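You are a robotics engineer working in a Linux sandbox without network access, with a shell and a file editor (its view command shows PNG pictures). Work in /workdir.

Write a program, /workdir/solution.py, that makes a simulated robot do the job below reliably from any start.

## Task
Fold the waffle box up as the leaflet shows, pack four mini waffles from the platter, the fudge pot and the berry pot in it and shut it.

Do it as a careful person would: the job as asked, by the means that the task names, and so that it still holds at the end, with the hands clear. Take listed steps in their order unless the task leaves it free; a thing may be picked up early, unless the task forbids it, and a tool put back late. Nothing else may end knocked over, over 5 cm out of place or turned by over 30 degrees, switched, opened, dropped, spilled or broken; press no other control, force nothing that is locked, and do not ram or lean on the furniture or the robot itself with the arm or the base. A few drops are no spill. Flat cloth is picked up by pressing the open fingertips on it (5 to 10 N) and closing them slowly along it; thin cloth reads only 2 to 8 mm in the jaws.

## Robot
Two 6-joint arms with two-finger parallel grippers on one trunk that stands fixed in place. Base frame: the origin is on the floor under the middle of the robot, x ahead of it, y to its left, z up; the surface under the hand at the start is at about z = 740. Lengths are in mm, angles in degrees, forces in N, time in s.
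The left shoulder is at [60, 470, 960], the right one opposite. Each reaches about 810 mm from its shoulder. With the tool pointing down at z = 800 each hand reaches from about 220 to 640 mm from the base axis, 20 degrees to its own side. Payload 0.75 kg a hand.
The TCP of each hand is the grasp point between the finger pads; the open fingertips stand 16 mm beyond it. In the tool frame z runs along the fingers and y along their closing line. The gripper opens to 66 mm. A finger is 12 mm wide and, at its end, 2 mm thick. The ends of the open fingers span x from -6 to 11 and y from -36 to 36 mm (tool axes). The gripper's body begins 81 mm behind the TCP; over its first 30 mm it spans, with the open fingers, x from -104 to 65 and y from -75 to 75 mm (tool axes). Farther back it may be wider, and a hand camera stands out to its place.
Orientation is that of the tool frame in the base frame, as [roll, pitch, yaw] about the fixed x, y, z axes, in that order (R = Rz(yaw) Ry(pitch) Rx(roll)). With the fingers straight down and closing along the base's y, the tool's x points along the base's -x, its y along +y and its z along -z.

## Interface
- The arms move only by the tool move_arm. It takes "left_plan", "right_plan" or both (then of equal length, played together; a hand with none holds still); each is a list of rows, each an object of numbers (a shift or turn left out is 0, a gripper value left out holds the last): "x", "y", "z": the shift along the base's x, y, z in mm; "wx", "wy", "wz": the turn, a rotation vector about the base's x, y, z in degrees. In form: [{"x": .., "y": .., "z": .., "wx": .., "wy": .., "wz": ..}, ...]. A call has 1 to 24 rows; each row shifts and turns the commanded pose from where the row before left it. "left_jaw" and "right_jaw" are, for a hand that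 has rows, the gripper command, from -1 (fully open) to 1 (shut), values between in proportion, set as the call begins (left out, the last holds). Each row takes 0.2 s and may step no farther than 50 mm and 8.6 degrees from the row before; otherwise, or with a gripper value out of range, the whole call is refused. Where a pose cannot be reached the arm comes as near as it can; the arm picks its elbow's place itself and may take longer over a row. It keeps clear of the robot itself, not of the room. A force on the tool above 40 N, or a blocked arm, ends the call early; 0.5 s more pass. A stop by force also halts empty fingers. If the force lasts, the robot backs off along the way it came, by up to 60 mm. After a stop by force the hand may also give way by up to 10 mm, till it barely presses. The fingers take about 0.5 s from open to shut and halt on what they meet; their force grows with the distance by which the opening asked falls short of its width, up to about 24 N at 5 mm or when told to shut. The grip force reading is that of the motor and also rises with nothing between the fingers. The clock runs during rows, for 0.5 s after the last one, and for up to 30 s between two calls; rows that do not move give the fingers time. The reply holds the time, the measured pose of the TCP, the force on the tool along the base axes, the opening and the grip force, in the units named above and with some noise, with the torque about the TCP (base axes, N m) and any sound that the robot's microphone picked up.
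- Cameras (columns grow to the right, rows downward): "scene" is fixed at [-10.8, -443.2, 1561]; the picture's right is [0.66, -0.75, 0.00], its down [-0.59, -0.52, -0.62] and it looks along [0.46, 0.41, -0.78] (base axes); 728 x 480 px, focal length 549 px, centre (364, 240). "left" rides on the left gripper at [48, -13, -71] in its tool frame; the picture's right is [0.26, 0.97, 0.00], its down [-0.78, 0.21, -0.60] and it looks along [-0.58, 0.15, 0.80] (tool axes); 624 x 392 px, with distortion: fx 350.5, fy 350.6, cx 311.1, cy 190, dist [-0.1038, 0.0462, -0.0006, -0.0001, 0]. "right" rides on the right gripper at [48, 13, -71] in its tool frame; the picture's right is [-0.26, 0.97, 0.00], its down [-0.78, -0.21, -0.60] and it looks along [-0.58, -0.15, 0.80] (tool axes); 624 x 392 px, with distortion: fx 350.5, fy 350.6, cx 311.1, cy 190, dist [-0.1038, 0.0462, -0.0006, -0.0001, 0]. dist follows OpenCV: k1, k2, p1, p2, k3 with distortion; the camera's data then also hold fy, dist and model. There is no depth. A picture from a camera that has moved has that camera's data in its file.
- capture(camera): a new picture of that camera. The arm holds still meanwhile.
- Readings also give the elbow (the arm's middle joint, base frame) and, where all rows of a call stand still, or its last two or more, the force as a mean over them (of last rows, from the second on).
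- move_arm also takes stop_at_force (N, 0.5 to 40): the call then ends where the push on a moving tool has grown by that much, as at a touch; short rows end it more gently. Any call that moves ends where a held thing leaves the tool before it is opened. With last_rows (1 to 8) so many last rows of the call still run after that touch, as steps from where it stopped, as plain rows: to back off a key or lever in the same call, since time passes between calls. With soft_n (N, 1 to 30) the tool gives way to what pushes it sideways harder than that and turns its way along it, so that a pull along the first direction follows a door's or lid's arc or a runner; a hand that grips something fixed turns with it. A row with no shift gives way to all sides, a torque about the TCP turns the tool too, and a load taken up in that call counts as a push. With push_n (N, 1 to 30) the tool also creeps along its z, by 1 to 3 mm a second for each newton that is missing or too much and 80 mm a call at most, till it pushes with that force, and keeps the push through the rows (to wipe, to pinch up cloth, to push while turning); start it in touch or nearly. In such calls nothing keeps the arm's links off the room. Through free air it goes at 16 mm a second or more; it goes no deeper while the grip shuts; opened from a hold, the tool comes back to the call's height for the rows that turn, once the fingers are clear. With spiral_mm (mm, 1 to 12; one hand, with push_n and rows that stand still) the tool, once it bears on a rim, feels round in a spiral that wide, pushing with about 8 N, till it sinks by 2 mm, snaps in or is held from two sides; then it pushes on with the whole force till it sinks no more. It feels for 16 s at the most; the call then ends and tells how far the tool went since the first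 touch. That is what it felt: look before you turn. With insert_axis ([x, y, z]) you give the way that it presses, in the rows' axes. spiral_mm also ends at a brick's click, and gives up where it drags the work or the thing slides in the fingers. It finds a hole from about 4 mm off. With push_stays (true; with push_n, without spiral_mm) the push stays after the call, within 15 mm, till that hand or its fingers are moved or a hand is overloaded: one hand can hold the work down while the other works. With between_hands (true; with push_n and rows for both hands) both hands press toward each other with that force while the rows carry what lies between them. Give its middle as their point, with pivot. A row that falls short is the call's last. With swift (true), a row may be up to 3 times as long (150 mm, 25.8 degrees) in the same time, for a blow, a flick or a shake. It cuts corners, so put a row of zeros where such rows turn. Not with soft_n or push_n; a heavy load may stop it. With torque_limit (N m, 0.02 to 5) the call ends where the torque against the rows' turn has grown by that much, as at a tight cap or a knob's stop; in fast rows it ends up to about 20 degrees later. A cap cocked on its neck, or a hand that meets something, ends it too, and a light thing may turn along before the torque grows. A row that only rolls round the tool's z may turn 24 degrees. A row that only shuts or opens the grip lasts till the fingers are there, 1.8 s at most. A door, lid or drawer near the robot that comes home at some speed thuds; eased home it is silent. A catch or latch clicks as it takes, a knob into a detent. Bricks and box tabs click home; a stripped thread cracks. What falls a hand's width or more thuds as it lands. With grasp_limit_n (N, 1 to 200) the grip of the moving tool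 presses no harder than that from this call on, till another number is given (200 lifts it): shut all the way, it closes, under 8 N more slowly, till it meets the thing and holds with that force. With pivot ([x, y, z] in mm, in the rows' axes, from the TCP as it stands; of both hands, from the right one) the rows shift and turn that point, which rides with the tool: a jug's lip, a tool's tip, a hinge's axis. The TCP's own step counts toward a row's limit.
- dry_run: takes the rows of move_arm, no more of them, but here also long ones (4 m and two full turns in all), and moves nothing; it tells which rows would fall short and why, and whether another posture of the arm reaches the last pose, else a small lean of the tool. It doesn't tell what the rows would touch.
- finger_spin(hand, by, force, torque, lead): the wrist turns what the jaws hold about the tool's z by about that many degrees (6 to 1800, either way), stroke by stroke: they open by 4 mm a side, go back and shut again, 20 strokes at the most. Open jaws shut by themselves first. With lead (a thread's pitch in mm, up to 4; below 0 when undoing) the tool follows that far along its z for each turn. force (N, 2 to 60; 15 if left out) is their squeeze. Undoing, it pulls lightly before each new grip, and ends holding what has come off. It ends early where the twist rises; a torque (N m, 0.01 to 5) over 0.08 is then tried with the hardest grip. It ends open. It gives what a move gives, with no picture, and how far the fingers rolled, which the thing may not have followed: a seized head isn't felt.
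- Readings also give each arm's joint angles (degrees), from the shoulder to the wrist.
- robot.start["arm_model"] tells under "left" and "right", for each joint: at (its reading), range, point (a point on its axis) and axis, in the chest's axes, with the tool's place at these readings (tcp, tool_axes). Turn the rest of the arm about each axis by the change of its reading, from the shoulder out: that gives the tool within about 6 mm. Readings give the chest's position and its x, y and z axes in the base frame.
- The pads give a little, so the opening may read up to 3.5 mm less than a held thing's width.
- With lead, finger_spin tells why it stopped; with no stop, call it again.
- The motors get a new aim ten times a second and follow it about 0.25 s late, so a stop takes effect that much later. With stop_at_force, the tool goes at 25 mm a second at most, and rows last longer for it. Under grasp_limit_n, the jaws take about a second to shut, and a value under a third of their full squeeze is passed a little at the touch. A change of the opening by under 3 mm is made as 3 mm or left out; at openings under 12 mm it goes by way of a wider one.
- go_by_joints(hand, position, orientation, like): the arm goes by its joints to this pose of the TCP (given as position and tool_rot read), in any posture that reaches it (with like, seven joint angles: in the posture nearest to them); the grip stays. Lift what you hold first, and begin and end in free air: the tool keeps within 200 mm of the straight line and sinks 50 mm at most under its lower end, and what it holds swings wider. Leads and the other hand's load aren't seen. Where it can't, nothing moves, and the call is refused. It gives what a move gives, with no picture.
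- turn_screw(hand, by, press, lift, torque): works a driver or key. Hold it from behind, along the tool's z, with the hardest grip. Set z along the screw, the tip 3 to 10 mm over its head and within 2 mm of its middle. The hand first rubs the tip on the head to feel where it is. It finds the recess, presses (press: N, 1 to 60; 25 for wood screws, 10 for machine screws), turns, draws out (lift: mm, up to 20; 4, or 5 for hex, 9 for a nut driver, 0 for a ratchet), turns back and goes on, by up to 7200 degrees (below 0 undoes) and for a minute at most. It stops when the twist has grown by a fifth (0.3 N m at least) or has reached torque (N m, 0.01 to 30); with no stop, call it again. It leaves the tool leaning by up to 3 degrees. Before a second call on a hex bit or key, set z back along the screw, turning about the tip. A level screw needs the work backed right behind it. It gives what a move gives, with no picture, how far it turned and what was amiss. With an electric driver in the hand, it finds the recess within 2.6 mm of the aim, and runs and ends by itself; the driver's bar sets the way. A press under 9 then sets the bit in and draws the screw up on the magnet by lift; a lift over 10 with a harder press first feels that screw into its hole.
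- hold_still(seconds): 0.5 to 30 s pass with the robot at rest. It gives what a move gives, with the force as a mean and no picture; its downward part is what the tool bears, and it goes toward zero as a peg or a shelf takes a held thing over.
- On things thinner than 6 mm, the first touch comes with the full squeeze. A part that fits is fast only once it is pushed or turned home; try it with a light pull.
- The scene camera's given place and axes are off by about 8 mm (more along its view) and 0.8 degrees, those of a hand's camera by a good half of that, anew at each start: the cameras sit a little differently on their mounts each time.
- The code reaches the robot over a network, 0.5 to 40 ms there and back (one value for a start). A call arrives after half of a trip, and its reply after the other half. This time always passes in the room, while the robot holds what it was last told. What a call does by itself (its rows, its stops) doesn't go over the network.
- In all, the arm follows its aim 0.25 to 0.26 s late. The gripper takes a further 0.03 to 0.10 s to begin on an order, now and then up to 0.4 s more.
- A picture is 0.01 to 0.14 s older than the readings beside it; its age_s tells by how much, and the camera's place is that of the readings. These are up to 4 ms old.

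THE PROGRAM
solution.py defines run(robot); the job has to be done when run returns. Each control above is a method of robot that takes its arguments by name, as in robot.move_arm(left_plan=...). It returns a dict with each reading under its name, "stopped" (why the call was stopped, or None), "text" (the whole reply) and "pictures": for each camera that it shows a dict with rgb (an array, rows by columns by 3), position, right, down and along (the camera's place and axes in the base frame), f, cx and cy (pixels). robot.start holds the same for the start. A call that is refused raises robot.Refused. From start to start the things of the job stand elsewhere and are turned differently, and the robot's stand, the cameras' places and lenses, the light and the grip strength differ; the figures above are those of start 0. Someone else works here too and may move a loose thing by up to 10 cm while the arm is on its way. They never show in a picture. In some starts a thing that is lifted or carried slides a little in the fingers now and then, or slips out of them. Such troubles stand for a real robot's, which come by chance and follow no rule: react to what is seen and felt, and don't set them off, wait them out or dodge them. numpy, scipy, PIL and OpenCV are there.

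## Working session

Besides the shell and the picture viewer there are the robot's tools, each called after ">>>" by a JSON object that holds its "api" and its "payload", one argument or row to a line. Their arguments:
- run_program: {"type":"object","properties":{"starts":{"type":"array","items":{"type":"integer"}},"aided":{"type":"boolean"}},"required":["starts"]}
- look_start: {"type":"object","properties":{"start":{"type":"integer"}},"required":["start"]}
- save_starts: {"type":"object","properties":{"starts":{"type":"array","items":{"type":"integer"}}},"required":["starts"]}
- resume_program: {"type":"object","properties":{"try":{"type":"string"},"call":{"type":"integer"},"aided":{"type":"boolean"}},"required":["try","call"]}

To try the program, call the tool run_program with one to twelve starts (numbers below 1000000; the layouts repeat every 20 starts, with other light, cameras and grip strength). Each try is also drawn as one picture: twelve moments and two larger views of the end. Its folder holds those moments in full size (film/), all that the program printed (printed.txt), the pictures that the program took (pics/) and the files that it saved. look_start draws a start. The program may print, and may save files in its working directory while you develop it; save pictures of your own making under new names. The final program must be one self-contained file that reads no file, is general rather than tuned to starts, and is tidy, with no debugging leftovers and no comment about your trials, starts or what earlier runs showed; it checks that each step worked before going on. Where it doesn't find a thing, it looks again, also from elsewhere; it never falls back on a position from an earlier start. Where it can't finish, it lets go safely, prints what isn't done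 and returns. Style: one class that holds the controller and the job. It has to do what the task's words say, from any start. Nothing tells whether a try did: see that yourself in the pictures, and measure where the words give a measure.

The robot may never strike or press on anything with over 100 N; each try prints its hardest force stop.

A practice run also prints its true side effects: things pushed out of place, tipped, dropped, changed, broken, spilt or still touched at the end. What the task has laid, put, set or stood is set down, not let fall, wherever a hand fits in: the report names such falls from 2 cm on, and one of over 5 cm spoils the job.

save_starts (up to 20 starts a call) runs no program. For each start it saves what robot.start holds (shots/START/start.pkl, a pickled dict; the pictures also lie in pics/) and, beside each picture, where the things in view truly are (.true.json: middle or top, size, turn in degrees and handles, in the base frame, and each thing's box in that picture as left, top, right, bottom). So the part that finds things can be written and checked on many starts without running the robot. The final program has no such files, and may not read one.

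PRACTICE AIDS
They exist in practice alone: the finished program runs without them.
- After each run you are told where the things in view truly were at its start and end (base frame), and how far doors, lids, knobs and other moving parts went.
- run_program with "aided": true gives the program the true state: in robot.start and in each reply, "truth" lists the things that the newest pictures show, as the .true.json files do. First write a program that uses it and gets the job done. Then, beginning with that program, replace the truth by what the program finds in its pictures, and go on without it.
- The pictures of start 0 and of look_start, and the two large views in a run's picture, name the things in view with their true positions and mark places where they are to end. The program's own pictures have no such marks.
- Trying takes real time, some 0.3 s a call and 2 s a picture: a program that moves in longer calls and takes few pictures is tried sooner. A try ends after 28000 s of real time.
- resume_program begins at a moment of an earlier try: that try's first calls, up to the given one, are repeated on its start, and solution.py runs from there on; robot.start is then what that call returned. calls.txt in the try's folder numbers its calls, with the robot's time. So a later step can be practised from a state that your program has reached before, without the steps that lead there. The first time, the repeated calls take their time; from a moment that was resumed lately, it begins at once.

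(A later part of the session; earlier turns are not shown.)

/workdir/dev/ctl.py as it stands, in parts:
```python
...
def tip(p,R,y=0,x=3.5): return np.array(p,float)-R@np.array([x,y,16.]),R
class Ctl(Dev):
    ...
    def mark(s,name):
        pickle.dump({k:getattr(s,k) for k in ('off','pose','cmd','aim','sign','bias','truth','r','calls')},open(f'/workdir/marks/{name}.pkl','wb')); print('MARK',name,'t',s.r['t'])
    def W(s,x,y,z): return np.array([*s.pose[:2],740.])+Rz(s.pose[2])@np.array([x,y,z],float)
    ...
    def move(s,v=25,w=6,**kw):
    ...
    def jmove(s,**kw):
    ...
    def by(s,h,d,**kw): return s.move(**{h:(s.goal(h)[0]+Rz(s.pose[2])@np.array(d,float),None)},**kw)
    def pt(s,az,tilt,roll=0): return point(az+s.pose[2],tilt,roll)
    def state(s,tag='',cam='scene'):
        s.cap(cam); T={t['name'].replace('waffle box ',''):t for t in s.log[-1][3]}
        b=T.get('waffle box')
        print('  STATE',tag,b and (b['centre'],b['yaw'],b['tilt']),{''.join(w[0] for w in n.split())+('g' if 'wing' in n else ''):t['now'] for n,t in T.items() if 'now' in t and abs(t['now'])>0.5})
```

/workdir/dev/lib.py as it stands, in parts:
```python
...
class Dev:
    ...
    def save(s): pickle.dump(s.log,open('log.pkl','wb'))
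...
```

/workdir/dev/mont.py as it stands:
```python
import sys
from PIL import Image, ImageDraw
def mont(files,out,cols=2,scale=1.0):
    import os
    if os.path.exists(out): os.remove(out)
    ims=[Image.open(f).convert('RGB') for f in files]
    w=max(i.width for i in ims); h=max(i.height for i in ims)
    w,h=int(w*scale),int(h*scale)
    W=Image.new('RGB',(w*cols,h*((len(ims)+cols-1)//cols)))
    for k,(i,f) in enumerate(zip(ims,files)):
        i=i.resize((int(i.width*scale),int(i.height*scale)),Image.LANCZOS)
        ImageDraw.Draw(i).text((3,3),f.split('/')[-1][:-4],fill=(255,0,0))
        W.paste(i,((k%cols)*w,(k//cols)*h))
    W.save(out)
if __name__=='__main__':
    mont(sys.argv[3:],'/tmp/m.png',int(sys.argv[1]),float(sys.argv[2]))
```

```bash
cd /workdir; P=runs/011_start3/pics; python3 dev/mont.py 2 1.2 $(ls $P/*_left.png | sed -n '2,5p')
```

```text
(no output)
```

View /tmp/m.png

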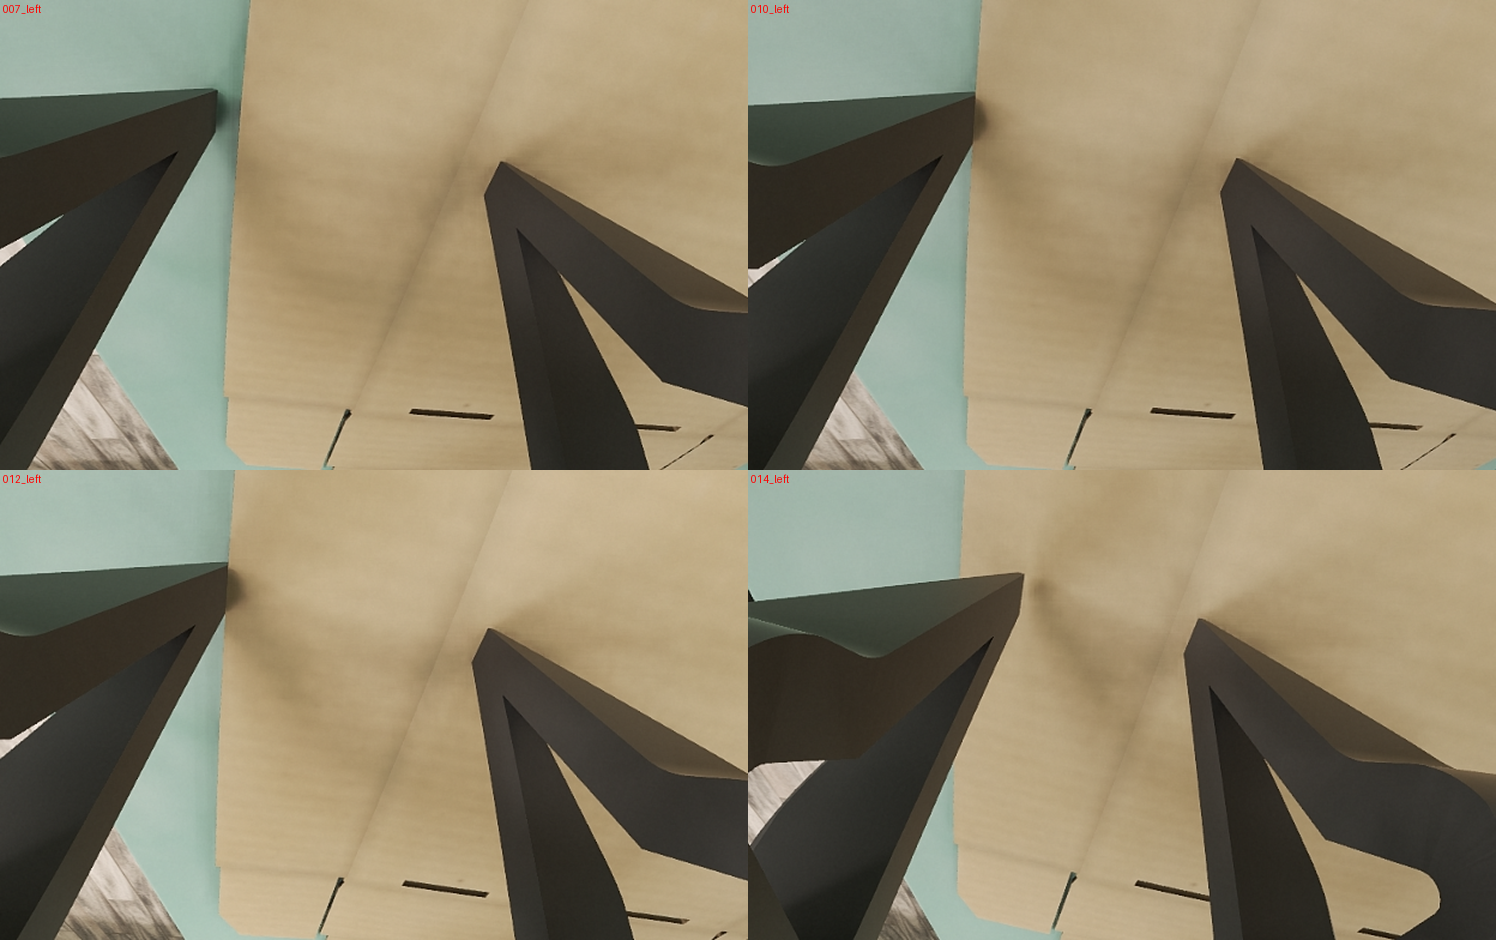

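```bash
cd /workdir
cat >> dev/ctl.py <<'EOF'
    def refresh(s):
        b=s.truth['waffle box']; s.pose=(b['centre'][0]-1.2,b['centre'][1],b['yaw'])
EOF
cat > solution.py <<'EOF'
import sys; sys.path.insert(0,'/workdir/dev')
from ctl import *
def run(robot):
    d=Ctl(robot); W=d.W
    def P(x,z,a,gap=66,y=20):  # inner fingertip at x,z ; a: outer finger raised by a
        B=Rz(d.pose[2]); R0=d.pt(-90,0,0); sg=np.sign((B.T@R0)[0,1])
        return tip(W(x,y,z),B@Ry(a)@B.T@R0,y=sg*gap/2)
    d.jmove(left=P(-82,80,-2),left_jaw=-1,quiet=True)
    for F,z,A,w in ((10,-4,10,6),(16,-7,10,6),(10,-4,16,8)):
        d.move(left=P(-83,12,-3),quiet=True)
        d.move(left=P(-83,z,-3),v=4)
        d.move(left=(None,None),left_jaw=1,grasp_limit_n=F,hold=1)
        d.move(left=P(-83,z,A,gap=58),w=w)
        d.state((F,z,A),'left')
        if d.truth['left side']['now']>15: break
        d.by('left',(0,0,60),quiet=True); d.move(left=(None,None),left_jaw=-1,quiet=True); d.state('','left'); d.refresh()
    d.mark('a')
    d.save()
EOF
```

```text
(no output)
```

>>> {"api": "run_program", "payload": {
  "starts": [3],
  "aided": true
}}

```text
start 3: the program ran to its end; ended at 37 s after 27 calls; force stops 1, the hardest at 41 N; side effects: none; picture: runs/012_start3/film.png
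truly, at the start (base frame, mm): waffle box middle [473.0, 55.0, 741.0], turned -14.0 degrees; mini waffle middle [399.0, -221.0, 758.0], turned -96.0 degrees; waffle box inside top [473.0, 56.0, 743.0], turned -14.0 degrees; mini waffle middle [387.0, -305.0, 758.0], turned -101.0 degrees; mini waffle middle [472.0, -317.0, 758.0], turned -95.0 degrees; mini waffle middle [484.0, -234.0, 758.0], turned -100.0 degrees; fudge pot middle [569.0, -246.0, 764.0], turned -89.0 degrees; berry pot middle [557.0, -329.0, 764.0], turned -109.0 degrees; waffle box left side middle [359.0, 84.0, 741.0], turned to 0.0 degrees (shut 90.0, open 0.0); waffle box left front ear middle [329.0, -35.0, 741.0], turned to -0.0 degrees (shut 90.0, open 0.0); platter middle [477.0, -275.0, 744.0], turned -98.0 degrees; waffle box front wall middle [442.0, -64.0, 741.0], turned to -0.0 degrees (shut 90.0, open 0.0); waffle box wall top middle [435.0, -92.0, 741.0], turned to -0.0 degrees (shut 90.0, open 0.0); waffle box inner wall middle [428.0, -119.0, 741.0], turned to 0.0 degrees (shut 90.0, open 0.0); waffle box left back ear middle [389.0, 202.0, 741.0], turned to 0.0 degrees (shut 90.0, open 0.0); waffle box back wall middle [503.0, 173.0, 741.0], turned to -0.0 degrees (shut 90.0, open 0.0)
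truly, at the end (base frame, mm): waffle box middle [499.0, 48.0, 742.0], turned -12.0 degrees; mini waffle middle [399.0, -221.0, 758.0], turned -96.0 degrees; waffle box inside top [499.0, 50.0, 743.0], turned -12.0 degrees; mini waffle middle [387.0, -305.0, 758.0], turned -101.0 degrees; mini waffle middle [472.0, -317.0, 758.0], turned -95.0 degrees; mini waffle middle [484.0, -234.0, 758.0], turned -100.0 degrees; fudge pot middle [569.0, -246.0, 764.0], turned -89.0 degrees; berry pot middle [557.0, -329.0, 764.0], turned -109.0 degrees; waffle box left side middle [384.0, 72.0, 742.0], turned to -0.2 degrees (shut 90.0, open 0.0); waffle box left front ear middle [359.0, -48.0, 742.0], turned to 0.2 degrees (shut 90.0, open 0.0); waffle box back wall middle [524.0, 168.0, 742.0], turned to 0.0 degrees (shut 90.0, open 0.0); waffle box front wall middle [473.0, -72.0, 742.0], turned to 0.2 degrees (shut 90.0, open 0.0); waffle box wall top middle [467.0, -100.0, 742.0], turned to -0.0 degrees (shut 90.0, open 0.0); waffle box left lid wing middle [444.0, 308.0, 742.0], turned to 0.0 degrees (shut 90.0, open 0.0); waffle box inner wall middle [462.0, -128.0, 742.0], turned to -0.0 degrees (shut 90.0, open 0.0); waffle box right side middle [613.0, 24.0, 742.0], turned to 0.0 degrees (shut 90.0, open 0.0)
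truly, parts that move: waffle box left side turns from 90 (shut) to 0 (open) degrees: 0 at the start, -0.2 to 0.3 on the way, -0.2 at the end; waffle box left front ear turns from 90 (shut) to 0 (open) degrees: -0 at the start, -0 to 0.2 on the way, 0.2 at the end; waffle box front wall turns from 90 (shut) to 0 (open) degrees: -0 at the start, -0 to 0.2 on the way, 0.2 at the end; waffle box wall top turns from 90 (shut) to 0 (open) degrees: -0 at the start, -0 to -0 on the way, -0 at the end; waffle box inner wall turns from 90 (shut) to 0 (open) degrees: 0 at the start, 0 to 0 on the way, -0 at the end; waffle box left back ear turns from 90 (shut) to 0 (open) degrees: 0 at the start, 0 to 1.1 on the way, 1.1 at the end; waffle box back wall turns from 90 (shut) to 0 (open) degrees: -0 at the start, -0 to -0 on the way, 0 at the end; waffle box left lid wing turns from 90 (shut) to 0 (open) degrees: 0 at the start, 0 to 0 on the way, 0 at the end
t9.2 l tip [-114.5   20.     2.8] err [1.5 0.  8.5] F [-12   9  24] gap 66.1 q [ 52  41  89  -3  48 -48]
t15.0 l tip [-117.8   18.9    1.9] err [-1.9 -1.1  7.6] F [-15  11  27] gap 58.6 q [ 52  41  89  -3  48 -50]
t16.2 l tip [-107.6   17.1    7. ] err [ 4.  -2.9  5.9] F [-2  2  7] gap 38.3 q [ 48  47  75   6  65 -57]
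  STATE (10, -4, 10) ([471.0, 54.0, 741.0], -14.0, 0) {}
  STATE  ([468.0, 55.0, 742.0], -15.0, 0) {}
t21.4 l tip [-113.1   19.2    2.9] err [ 2.9 -0.8 11.6] F [-11   9  26] gap 66.1 q [ 52  40  90  -3  47 -49]
  NOTE stopped in row 1 (left hand) the force on the tool passed its limit at 41 N (the readings are from after the stop); the commanded pose is now the measured one
t23.1 l tip [-117.8   17.7    2.3] err [-0. -0.  0.] F [-1  1  3] gap 50.5 q [ 53  40  90  -4  48 -50]
t24.3 l tip [-106.4   16.     8.3] err [ 5.1 -4.  10.2] F [-4  4  4] gap 53.4 q [ 49  47  76   6  64 -57]
  STATE (16, -7, 10) ([467.0, 54.0, 741.0], -15.0, 0) {}
  STATE  ([467.0, 54.0, 741.0], -15.0, 0) {}
t29.0 l tip [-109.9   15.8    3.6] err [ 6.  -4.2  9.3] F [-3  2  2] gap 65.8 q [ 52  40  90  -3  46 -48]
t33.3 l tip [-109.3   13.1    3.8] err [ 6.7 -6.9  9.5] F [-2  0  2] gap 0.0 q [ 52  40  89  -3  46 -49]
t34.5 l tip [-105.4   17.5   12.6] err [ 5.5 -2.5  8.6] F [-4  2  1] gap 0.0 q [ 47  50  69   8  73 -59]
  STATE (10, -4, 16) ([499.0, 48.0, 742.0], -12.0, 0) {'lbe': 1.1}
  STATE  ([499.0, 48.0, 742.0], -12.0, 0) {'lbe': 1.1}
MARK a t 36.8
```

```bash
cd /workdir && ls dev runs marks && cat dev/lib.py && cat dev/ctl.py
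```

```text
dev:
__pycache__
boxmodel.py
cam.py
ctl.py
fit.py
lib.py
mont.py
plot.py
t1.py
t2.py
t3.py
t4.py
t5.py

marks:
a.pkl

runs:
002_start3
003_start3
004_start3
005_start3
006_start0
006_start3
007_start0
007_start3
008_start3
008_start6
009_start3
010_start3
011_start3
012_start3
import numpy as np, time, pickle
from scipy.spatial.transform import Rotation as Rot
np.set_printoptions(precision=1,suppress=True,linewidth=200)
def R_of(rpy): return Rot.from_euler('xyz', rpy, degrees=True).as_matrix()
def rv(v): return Rot.from_rotvec(v,degrees=True).as_matrix()
def logR(R): return Rot.from_matrix(R).as_rotvec(degrees=True)
Rx=lambda a: rv([a,0,0]); Ry=lambda a: rv([0,a,0]); Rz=lambda a: rv([0,0,a])
D=R_of([180,0,180])
def unit(v): v=np.array(v,float); return v/np.linalg.norm(v)
def axes(z,y):
    z=unit(z); y=np.array(y,float); y=unit(y-z*(y@z)); return np.c_[np.cross(y,z),y,z]
def point(az,tilt,roll=0):
    """tool leaning: z has horizontal part toward azimuth az; roll 0: closing line level, camera below"""
    return Rz(az)@Ry(-tilt)@D@Rz(roll)
HANDS=('left','right')
SG={'left':-1,'right':1}
LO=np.array([-175,-104,2,-175,-105,-175.]); HI=np.array([175,70,178,175,126,175.])
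def fk(h,q):
    g=SG[h]; A=Rz(g*q[0]); e=np.array([60,-470*g,960.])+A@Ry(q[1])@np.array([60,0,300.])
    F=A@Ry(q[1]+q[2]); w=e+F[:,2]*300; R=F@Rz(g*q[3])@Ry(q[4])@Rz(g*q[5])
    return w+R[:,2]*199.7,R
def ik(h,p,R,near=None):
    g=SG[h]; w=np.array(p)-199.7*R[:,2]-np.array([60,-470*g,960.]); r=np.hypot(w[0],w[1]); L=np.linalg.norm(w); U=np.hypot(60,300)
    if L>U+300-0.5: return None
    az=np.degrees(np.arctan2(w[1],w[0])); th=np.degrees(np.arctan2(r,w[2]))
    a=np.degrees(np.arccos((U*U+L*L-9e4)/(2*U*L))); b=np.degrees(np.arccos((9e4+L*L-U*U)/(600*L)))
    q2=th-a-11.31; f=th+b; M=(Rz(az)@Ry(f)).T@R
    sols=[]
    for s_ in (1,-1):
        q=np.array([g*az,q2,f-q2,g*np.degrees(np.arctan2(s_*M[1,2],s_*M[0,2])),s_*np.degrees(np.arccos(np.clip(M[2,2],-1,1))),g*np.degrees(np.arctan2(s_*M[2,1],-s_*M[2,0]))])
        if near is not None: q[[3,5]]=near[[3,5]]+(q[[3,5]]-near[[3,5]]+180)%360-180
        sols.append(q)
    return sols[0] if near is None else min(sols,key=lambda q:np.abs(q-near).sum())
def margin(q): return -99 if q is None else min((q-LO).min(),(HI-q).min())
class Dev:
    def __init__(s,robot,cmd=None):
        s.robot=robot; s.r=robot.start; s.log=[]
        s.truth={}; s.note(robot.start)
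        if 'left_position' not in s.r: s.r=robot.hold_still(seconds=0.5)
        s.cmd=cmd or {h:[s.pos(h),s.rot(h)] for h in HANDS}
    def note(s,r):
        for t in r.get('truth',[]) or []: s.truth[t['name'].replace('waffle box ','')]=t
    def pos(s,h): return np.array(s.r[h+'_position'])
    def rot(s,h): return R_of(s.r[h+'_tool_rot'])
    def q(s,h): return np.delete(np.array(s.r[h+'_joint angles']),2)
    def force(s,h): return np.array(s.r[h+'_contact_force'])
    def cap(s,c):
        r=s.robot.capture(camera=c); s.note(r)
        s.log.append((c,{k:v for k,v in r['pictures'][c].items()},{k:v for k,v in s.r.items() if k not in('pictures','truth')},r.get('truth')))
        return r['pictures'][c]
    def save(s): pickle.dump(s.log,open('log.pkl','wb'))
    def state(s,tag='',cam='scene'):
        r=s.robot.capture(camera=cam); s.note(r)
        T={t['name'].replace('waffle box ',''):t for t in r['truth']}
        b=T.get('waffle box')
        print('  STATE',tag,b and (b['centre'],b['yaw'],b['tilt']),{''.join(w[0] for w in n.split())+('g' if 'wing' in n else ''):t['now'] for n,t in T.items() if 'now' in t and abs(t['now'])>0.5})
    def box(s):
        b=s.truth['waffle box']; return np.array([*b['centre'][:2],740.]),Rz(b['yaw']),b['yaw']
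    def move(s,v=30,w=7,quiet=False,hold=0,**kw):
        paths={h:kw.pop(h) for h in HANDS if h in kw}
        for h in paths:
            if not isinstance(paths[h],list): paths[h]=[paths[h]]
        rows={h:[] for h in paths}; cur={h:list(s.cmd[h]) for h in paths}
        for i in range(max([len(p) for p in paths.values()])):
            st={}
            for h,p in paths.items():
                P,R=p[min(i,len(p)-1)]; P=cur[h][0] if P is None else np.array(P,float); R=cur[h][1] if R is None else R
                st[h]=(P-cur[h][0],logR(R@cur[h][1].T)); cur[h]=[P,R]
            n=int(max([1]+[np.ceil(max(np.linalg.norm(d)/v,np.linalg.norm(o)/w)) for d,o in st.values()]))
            for h,(d,o) in st.items(): rows[h]+=[dict(zip(('x','y','z','wx','wy','wz'),map(float,np.r_[d,o]/n)))]*n
        for h in rows: rows[h]+=[{}]*hold
        N=len(next(iter(rows.values())))
        for h in rows:
            P,R=s.cmd[h]; q=s.q(h)
            for k,row in enumerate(rows[h]):
                P=P+[row.get(a,0) for a in 'xyz']; R=rv([row.get('w'+a,0) for a in 'xyz'])@R; q=ik(h,P,R,q)
                if margin(q)<1: raise RuntimeError(f'{h} row {k}/{N} unreachable {P} {q}')
        for i in range(0,N,24):
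            s.r=s.robot.move_arm(**{h+'_plan':rows[h][i:i+24] for h in rows},**kw)
            if s.r['stopped']: break
        for h in paths:
            s.cmd[h]=cur[h]
            if not quiet: print(f"t{s.r['t']}",h,'cmd',cur[h][0],'err',s.pos(h)-cur[h][0],logR(s.rot(h)@cur[h][1].T),'F',s.force(h),'gap',s.r[h+'_finger_gap'],s.r[h+'_finger_force'],'q',s.q(h).round().astype(int))
        extra=[k for k in s.r if 'sound' in k or 'heard' in k]
        extra+=[k for k in s.r if k not in extra and not any(k.startswith(a) for a in ('left_','right_','chest','left joints','right joints')) and k not in('stopped','text','t','truth','pictures')]
        for k in extra: print('  SOUND',k,s.r[k])
        if s.r['stopped']:
            print('  STOPPED',s.r['stopped'])
            for h in paths: s.cmd[h]=[s.pos(h),s.rot(h)]
        return s.r
    def by(s,h,d,**kw): return s.move(**{h:(s.cmd[h][0]+np.array(d,float),None)},**kw)
    def jmove(s,**kw):
        tg={h:kw.pop(h) for h in HANDS if h in kw}; Q={}
        for h,(p,R) in tg.items():
            q0=ik(h,*s.cmd[h],s.q(h)); q1=ik(h,p,R)
            if margin(q1)<1: raise RuntimeError(f'{h} unreachable {p} {q1}')
            Q[h]=(q0,q1)
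        n=1
        while True:
            P={h:[fk(h,a+(b-a)*k/n) for k in range(n+1)] for h,(a,b) in Q.items()}
            if all(np.linalg.norm(u[0]-v[0])<40 and np.linalg.norm(logR(u[1]@v[1].T))<8 for p in P.values() for u,v in zip(p,p[1:])): break
            n+=1
        return s.move(v=45,w=8.4,**{h:p[1:] for h,p in P.items()},**kw)
from lib import *
SAG=np.array([0,.132,.156,1.1,.66,2.]); PLAY=np.array([.16,.19,.21,.17,.2,.15]); PLAYT=np.array([0,.072,.031,0,.1,0])
FLEX=np.array([0,0,0,0,.3,0]); LEVER=np.radians([600,600,450,100,200,20])
def load(h,q):
    g=SG[h]; A=Rz(g*q[0]); u=A@Ry(q[1])@np.array([60,0,300.]); F=A@Ry(q[1]+q[2]); G=F@Rz(g*q[3]); R=G@Ry(q[4])@Rz(g*q[5])
    m=lambda v,a: (a[1]*v[0]-a[0]*v[1])*9.81e-3
    hand=0.82*R@[-12,0,80]; fore=1.28*F[:,2]*300+hand; up=2.1*u+fore
    return np.array([0,m(up,A[:,1]),m(fore,A[:,1]),m(hand,g*F[:,2]),m(hand,G[:,1]),m(hand,g*R[:,2])])
KNOWN={(473,55):({'left':[-0.39,-0.19,0.28,0.68,-0.15,-2.88],'right':[-0.93,-0.26,0.04,2.87,0.29,-2.36]},(471.65,54.9,-14.12))}
def tip(p,R,y=0,x=3.5): return np.array(p,float)-R@np.array([x,y,16.]),R
class Ctl(Dev):
    def __init__(s,robot,state=None):
        s.robot=robot; s.r=robot.start; s.log=[]; s.truth={}; s.note(robot.start)
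        if state:
            s.__dict__.update(pickle.load(open(state,'rb'))); return
        s.off,s.pose=KNOWN[tuple(int(v) for v in s.truth['waffle box']['centre'][:2])]
        s.cmd={}; s.aim={}; s.sign={h:np.zeros(6) for h in HANDS}; s.bias={h:np.zeros(6) for h in HANDS}
        for h in HANDS:
            p=[350,-SG[h]*300,980]
            s.r=robot.go_by_joints(hand=h,position=p,orientation=[180,0,180]); s.cmd[h]=[np.array(p,float),D]
        for h in HANDS: s.aim[h]=s.qt(h)
        s.calls=2
    def mark(s,name):
        pickle.dump({k:getattr(s,k) for k in ('off','pose','cmd','aim','sign','bias','truth','r','calls')},open(f'/workdir/marks/{name}.pkl','wb')); print('MARK',name,'t',s.r['t'])
    def W(s,x,y,z): return np.array([*s.pose[:2],740.])+Rz(s.pose[2])@np.array([x,y,z],float)
    def Bx(s,p): return Rz(-s.pose[2])@(np.array(p)-[*s.pose[:2],740.])
    def qt(s,h):
        q=s.q(h); q2=ik(h,s.pos(h),s.rot(h),q); q=q2 if q2 is not None and np.abs(q2-q).max()<.3 else q
        return q+s.off[h]+FLEX*load(h,q)
    def now(s,h): return fk(h,s.qt(h))
    def goal(s,h): return fk(h,s.aim[h])
    def tipnow(s,h,y=0): p,R=s.now(h); return s.Bx(p+R@[3.5,y,16])
    def order(s,h,q):
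        T=load(h,q); return fk(h,q-s.off[h]-(FLEX+SAG)*T+s.sign[h]*(PLAY+PLAYT*np.abs(T))+s.bias[h])
    def play(s,Q,hold=0,quiet=False,**kw):
        rows={}; cmds={}
        for h,qs in Q.items():
            rows[h]=[]; cmds[h]=[]; cur=s.cmd[h]; prev=s.aim[h]
            for q in qs:
                if margin(q)<1: raise RuntimeError(f'{h} unreachable {q}')
                dq=q-prev; flip=(np.abs(dq)>0.01)&(np.sign(dq)!=s.sign[h]); s.sign[h]=np.where(flip,np.sign(dq),s.sign[h]); s.bias[h]=s.bias[h]*np.exp(-np.abs(dq)/3); prev=q
                nxt=s.order(h,q); d=nxt[0]-cur[0]; o=logR(nxt[1]@cur[1].T); k=min(1,49/max(1e-9,np.linalg.norm(d)),8.5/max(1e-9,np.linalg.norm(o)))
                cur=[cur[0]+d*k,rv(o*k)@cur[1]]; rows[h].append(dict(zip(('x','y','z','wx','wy','wz'),map(float,np.r_[d,o]*k)))); cmds[h].append(cur)
            rows[h]+=[{}]*hold; s.aim[h]=prev; s.cmd[h]=cur
        N=len(next(iter(rows.values())))
        for i in range(0,N,24):
            s.r=s.robot.move_arm(**{h+'_plan':rows[h][i:i+24] for h in rows},**kw)
            for k in s.r:
                if not k.startswith(('left_','right_','chest','left joints','right joints')) and k not in('stopped','text','t','truth','pictures','stops so far'): print('  NOTE',k,s.r[k])
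            if s.r['stopped']: break
        if s.r['stopped']:
            for h in Q: s.cmd[h]=[s.pos(h),s.rot(h)]; s.aim[h]=s.qt(h); s.bias[h]*=0
        if not quiet:
            for h in Q: s.show(h)
    def show(s,h):
        (p,R),(P,G)=s.now(h),s.goal(h)
        print(f"t{s.r['t']}",h[0],'tip',s.Bx(p+R@[3.5,0,16]),'err',Rz(-s.pose[2])@(p+R@[3.5,0,16]-P-G@[3.5,0,16]),'F',(Rz(-s.pose[2])@s.force(h)).round().astype(int),'gap',s.r[h+'_finger_gap'],'q',s.q(h).round().astype(int))
    def move(s,v=25,w=6,**kw):
        paths={h:kw.pop(h) for h in HANDS if h in kw}
        paths={h:p if isinstance(p,list) else [p] for h,p in paths.items()}
        Q={h:[] for h in paths}; cur={h:s.goal(h) for h in paths}
        for i in range(max(len(p) for p in paths.values())):
            st={}
            for h,p in paths.items():
                P,R=p[min(i,len(p)-1)]; P=cur[h][0] if P is None else np.array(P,float); R=cur[h][1] if R is None else R
                st[h]=(cur[h],P-cur[h][0],logR(R@cur[h][1].T)); cur[h]=(P,R)
            n=int(max([1]+[np.ceil(max(np.linalg.norm(d)/v,np.linalg.norm(o)/w)) for _,d,o in st.values()]))
            for h,((p0,R0),d,o) in st.items():
                for k in range(1,n+1):
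                    q=ik(h,p0+d*k/n,rv(o*k/n)@R0,Q[h][-1] if Q[h] else s.aim[h])
                    if margin(q)<1: raise RuntimeError(f'{h} unreachable {p0+d*k/n} {q}')
                    Q[h].append(q)
        s.play(Q,**kw)
    def jmove(s,**kw):
        Q={}
        for h in HANDS:
            if h in kw:
                q1=ik(h,*kw.pop(h))
                if margin(q1)<1: raise RuntimeError(f'{h} unreachable {q1}')
                Q[h]=(s.aim[h],q1)
        n=1
        while True:
            P={h:[fk(h,a+(b-a)*k/n) for k in range(n+1)] for h,(a,b) in Q.items()}
            if all(np.linalg.norm(u[0]-v[0])<35 and np.linalg.norm(logR(u[1]@v[1].T))<7.5 for p in P.values() for u,v in zip(p,p[1:])): break
            n+=1
        s.play({h:[a+(b-a)*k/n for k in range(1,n+1)] for h,(a,b) in Q.items()},**kw)
    def settle(s,*hands,tol=0.8,n=4,quiet=False):
        for it in range(n):
            todo=[h for h in hands if np.linalg.norm(s.now(h)[0]-s.goal(h)[0])>tol]
            if not todo: break
            for h in todo:
                e=s.aim[h]-s.qt(h); act=np.abs(e)*LEVER>0.3; same=np.sign(e)==s.sign[h]
                s.bias[h]=np.where(act,np.where(same,s.bias[h]+e,0.5*s.bias[h]),s.bias[h]); s.sign[h]=np.where(act,np.sign(e),s.sign[h])
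            s.play({h:[s.aim[h]] for h in todo},quiet=quiet)
    def by(s,h,d,**kw): return s.move(**{h:(s.goal(h)[0]+Rz(s.pose[2])@np.array(d,float),None)},**kw)
    def pt(s,az,tilt,roll=0): return point(az+s.pose[2],tilt,roll)
    def state(s,tag='',cam='scene'):
        s.cap(cam); T={t['name'].replace('waffle box ',''):t for t in s.log[-1][3]}
        b=T.get('waffle box')
        print('  STATE',tag,b and (b['centre'],b['yaw'],b['tilt']),{''.join(w[0] for w in n.split())+('g' if 'wing' in n else ''):t['now'] for n,t in T.items() if 'now' in t and abs(t['now'])>0.5})
    def refresh(s):
        b=s.truth['waffle box']; s.pose=(b['centre'][0]-1.2,b['centre'][1],b['yaw'])
```

```bash
cd /workdir && cat solution.py && cat dev/fit.py && cat dev/cam.py && cat dev/mont.py
```

```text
import sys; sys.path.insert(0,'/workdir/dev')
from ctl import *
def run(robot):
    d=Ctl(robot); W=d.W
    def P(x,z,a,gap=66,y=20):  # inner fingertip at x,z ; a: outer finger raised by a
        B=Rz(d.pose[2]); R0=d.pt(-90,0,0); sg=np.sign((B.T@R0)[0,1])
        return tip(W(x,y,z),B@Ry(a)@B.T@R0,y=sg*gap/2)
    d.jmove(left=P(-82,80,-2),left_jaw=-1,quiet=True)
    for F,z,A,w in ((10,-4,10,6),(16,-7,10,6),(10,-4,16,8)):
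        d.move(left=P(-83,12,-3),quiet=True)
        d.move(left=P(-83,z,-3),v=4)
        d.move(left=(None,None),left_jaw=1,grasp_limit_n=F,hold=1)
        d.move(left=P(-83,z,A,gap=58),w=w)
        d.state((F,z,A),'left')
        if d.truth['left side']['now']>15: break
        d.by('left',(0,0,60),quiet=True); d.move(left=(None,None),left_jaw=-1,quiet=True); d.state('','left'); d.refresh()
    d.mark('a')
    d.save()
import numpy as np, cv2, pickle
from lib import *
from cam import project
from scipy.ndimage import map_coordinates
HALF=[(0,-202.6),(32,-202.6),(34,-205.6),(66,-205.6),(68,-202.6),(86,-202.6),(88.8,-154.4),None,(95.4,-152.4),(130.3,-152.4),(140.6,-132.5),(140.6,-93.2),None,(142.5,-93.2),(142.5,93.2),None,(140.6,93.2),(140.6,132.5),(130.3,152.4),(95.4,152.4),None,(97.7,157.8),(107.7,165),(116.3,175.4),(130,201.7),(130,307.2),(87.3,323.7),None,(82.3,331),(70.4,374),(0,374)]
def outline(half=HALF,step=4):
    P=[];N=[];I=[]
    for i,(a,b) in enumerate(zip(half,half[1:])):
        if a is None or b is None: continue
        a=np.array(a,float); b=np.array(b,float); L=np.linalg.norm(b-a)
        if L<6: continue
        n=max(1,int((L-3)/step)); t=(b-a)/L
        for k in range(n):
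            f=(1.5+(L-3)*(k+.5)/n)/L
            p=a+(b-a)*f
            for m in (1,-1):
                P.append((m*p[0],p[1],0)); N.append((m*t[1],-t[0],0)); I.append((i,f))
    return np.array(P),np.array(N),np.array(I)
def maps(rgb):
    f=cv2.GaussianBlur(rgb.astype(np.float32),(0,0),0.7); s=f.sum(2)+1
    c=(f[...,0]-f[...,1])/s; v=s/3
    bright=v>70
    green=bright&(c<-0.04); card=bright&((f[...,0]-f[...,2])/s>0.07)&(c>0)
    cg=np.median(c[green]) if green.sum()>50 else -0.1; cc=np.median(c[card]) if card.sum()>50 else 0.05
    return (c-cg)/(cc-cg), v/np.median(v[card|green])
def search(M,uv,nn,reach):
    k,v=M; t=np.arange(-reach-3,reach+3.01,0.5 if reach<8 else 1.); st=t[1]-t[0]; m=int(3/st)
    Q=uv[:,None,:]+t[None,:,None]*nn[:,None,:]
    ok=(Q[...,0]>=1)&(Q[...,0]<k.shape[1]-2)&(Q[...,1]>=1)&(Q[...,1]<k.shape[0]-2)
    Qf=Q.astype(np.float32)
    K=cv2.remap(k,Qf[...,0],Qf[...,1],cv2.INTER_LINEAR); V=cv2.remap(v,Qf[...,0],Qf[...,1],cv2.INTER_LINEAR)
    i=np.arange(m,len(t)-m-1)
    a,b=K[:,i-m],K[:,i+1+m]
    good=(K[:,i]>=0.5)&(K[:,i+1]<0.5)&(a>0.75)&(a<1.7)&(b<0.35)&ok[:,i-m]&ok[:,i+1+m]&(V[:,i-m]>0.55)&(V[:,i+1+m]>0.5)
    pos=t[i]+st*(K[:,i]-0.5)/np.where(good,K[:,i]-K[:,i+1],1)
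    j=np.argmin(np.where(good,np.abs(pos),1e9),1); r=np.arange(len(uv))
    return pos[r,j],good[r,j]
def moved(c,x):
    Q=rv(x[3:]); d=dict(c); d['position']=c['position']+x[:3]
    for k in ('right','down','along'): d[k]=Q@c[k]
    return d
def observe(c,M,P,N,reach):
    P=P.copy(); P[:,2]=np.where(((c['position']-P)*N).sum(1)>0,740,743)
    d=P-c['position']; z=d@c['along']; vis=(z>20)&(np.hypot(d@c['right'],d@c['down'])<1.25*z)
    idx=np.nonzero(vis)[0]; P=P[idx]; N=N[idx]; T=np.cross([0,0,1.],N)
    uv=project(c,P); t=project(c,P+T)-uv; t/=np.linalg.norm(t,axis=1)[:,None]; nn=np.c_[t[:,1],-t[:,0]]
    nn*=np.sign(((project(c,P+N)-uv)*nn).sum(1))[:,None]
    off,ok=search(M,uv,nn,reach)
    return P[ok],(uv+off[:,None]*nn)[ok],nn[ok],idx[ok]
def fitcam(c,P,N,sig=(15,15,15,4,4,4)):
    M=maps(c['rgb']); x=np.zeros(6); sig=np.array(sig,float)
    for reach in (45,35,25,15,8,5,3,3):
        p,uv,nn,idx=observe(moved(c,x),M,P,N,reach)
        f=lambda x:((project(moved(c,x),p)-uv)*nn).sum(1)
        for it in range(3):
            r=f(x); J=np.stack([(f(x+e*1e-2)-r)/1e-2 for e in np.eye(6)],1)
            s=max(0.5,reach/5); w=1/(1+(r/s)**2)/s**2/4
            H=J.T@(J*w[:,None])+np.diag(1/sig**2); x=x-np.linalg.solve(H,J.T@(w*r)+x/sig**2)
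    r=f(x)
    return x,np.linalg.inv(H),r,(p,uv,nn,idx)
import numpy as np, json, cv2
from PIL import Image
def load(path):
    d=json.load(open(path[:-4]+'.json'))
    for k in ('position','right','down','along','dist'):
        if k in d: d[k]=np.array(d[k],float)
    d['rgb']=np.array(Image.open(path).convert('RGB'))
    return d
def project(c,P):
    P=np.asarray(P,float)-c['position']
    z=P@c['along']; x=P@c['right']/z; y=P@c['down']/z
    if 'dist' in c:
        k1,k2,p1,p2,k3=c['dist']; r2=x*x+y*y; g=1+k1*r2+k2*r2*r2+k3*r2**3
        x,y=x*g+2*p1*x*y+p2*(r2+2*x*x), y*g+p1*(r2+2*y*y)+2*p2*x*y
    return np.stack([c['cx']+c['f']*x,c['cy']+c.get('fy',c['f'])*y],-1)
def rectify(c,ctr,yaw,z,xr,yr,s):
    # rows: box x descending ; cols: box y descending
    xs=np.arange(xr[1],xr[0],-1/s); ys=np.arange(yr[1],yr[0],-1/s)
    X,Y=np.meshgrid(xs,ys,indexing='ij'); a=np.radians(yaw)
    P=np.stack([ctr[0]+X*np.cos(a)-Y*np.sin(a),ctr[1]+X*np.sin(a)+Y*np.cos(a),np.full_like(X,z)],-1)
    uv=project(c,P).astype(np.float32)
    return cv2.remap(c['rgb'],uv[...,0],uv[...,1],cv2.INTER_CUBIC)
def rays(c,uv):
    uv=np.atleast_2d(np.array(uv,float))
    K=np.array([[c['f'],0,c['cx']],[0,c.get('fy',c['f']),c['cy']],[0,0,1]])
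    n=cv2.undistortPoints(uv[:,None,:],K,np.array(c.get('dist',np.zeros(5)),float))[:,0]
    return n[:,:1]*c['right']+n[:,1:]*c['down']+c['along']
def plane_view(c,o,ex,ey,xr,yr,s):
    X,Y=np.meshgrid(np.arange(xr[0],xr[1],1/s),np.arange(yr[1],yr[0],-1/s))
    uv=project(c,o+X[...,None]*ex+Y[...,None]*ey).astype(np.float32)
    im=cv2.remap(c['rgb'],uv[...,0],uv[...,1],cv2.INTER_CUBIC)
    im=(255*(im/255.)**0.55).astype(np.uint8)
    for x in range(int(np.ceil(xr[0]/10))*10,xr[1],10):
        r=int((x-xr[0])*s); im[:,r]=im[:,r]*0.6+np.array([100,0,0]); cv2.putText(im,str(x),(r,12),0,0.35,(255,0,0))
    for y in range(int(np.ceil(yr[0]/10))*10+10,yr[1],10):
        r=int((yr[1]-y)*s); im[r]=im[r]*0.6+np.array([100,0,0]); cv2.putText(im,str(y),(0,r),0,0.35,(255,0,0))
    return im
import sys
from PIL import Image, ImageDraw
def mont(files,out,cols=2,scale=1.0):
    import os
    if os.path.exists(out): os.remove(out)
    ims=[Image.open(f).convert('RGB') for f in files]
    w=max(i.width for i in ims); h=max(i.height for i in ims)
    w,h=int(w*scale),int(h*scale)
    W=Image.new('RGB',(w*cols,h*((len(ims)+cols-1)//cols)))
    for k,(i,f) in enumerate(zip(ims,files)):
        i=i.resize((int(i.width*scale),int(i.height*scale)),Image.LANCZOS)
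        ImageDraw.Draw(i).text((3,3),f.split('/')[-1][:-4],fill=(255,0,0))
        W.paste(i,((k%cols)*w,(k//cols)*h))
    W.save(out)
if __name__=='__main__':
    mont(sys.argv[3:],'/tmp/m.png',int(sys.argv[1]),float(sys.argv[2]))
```

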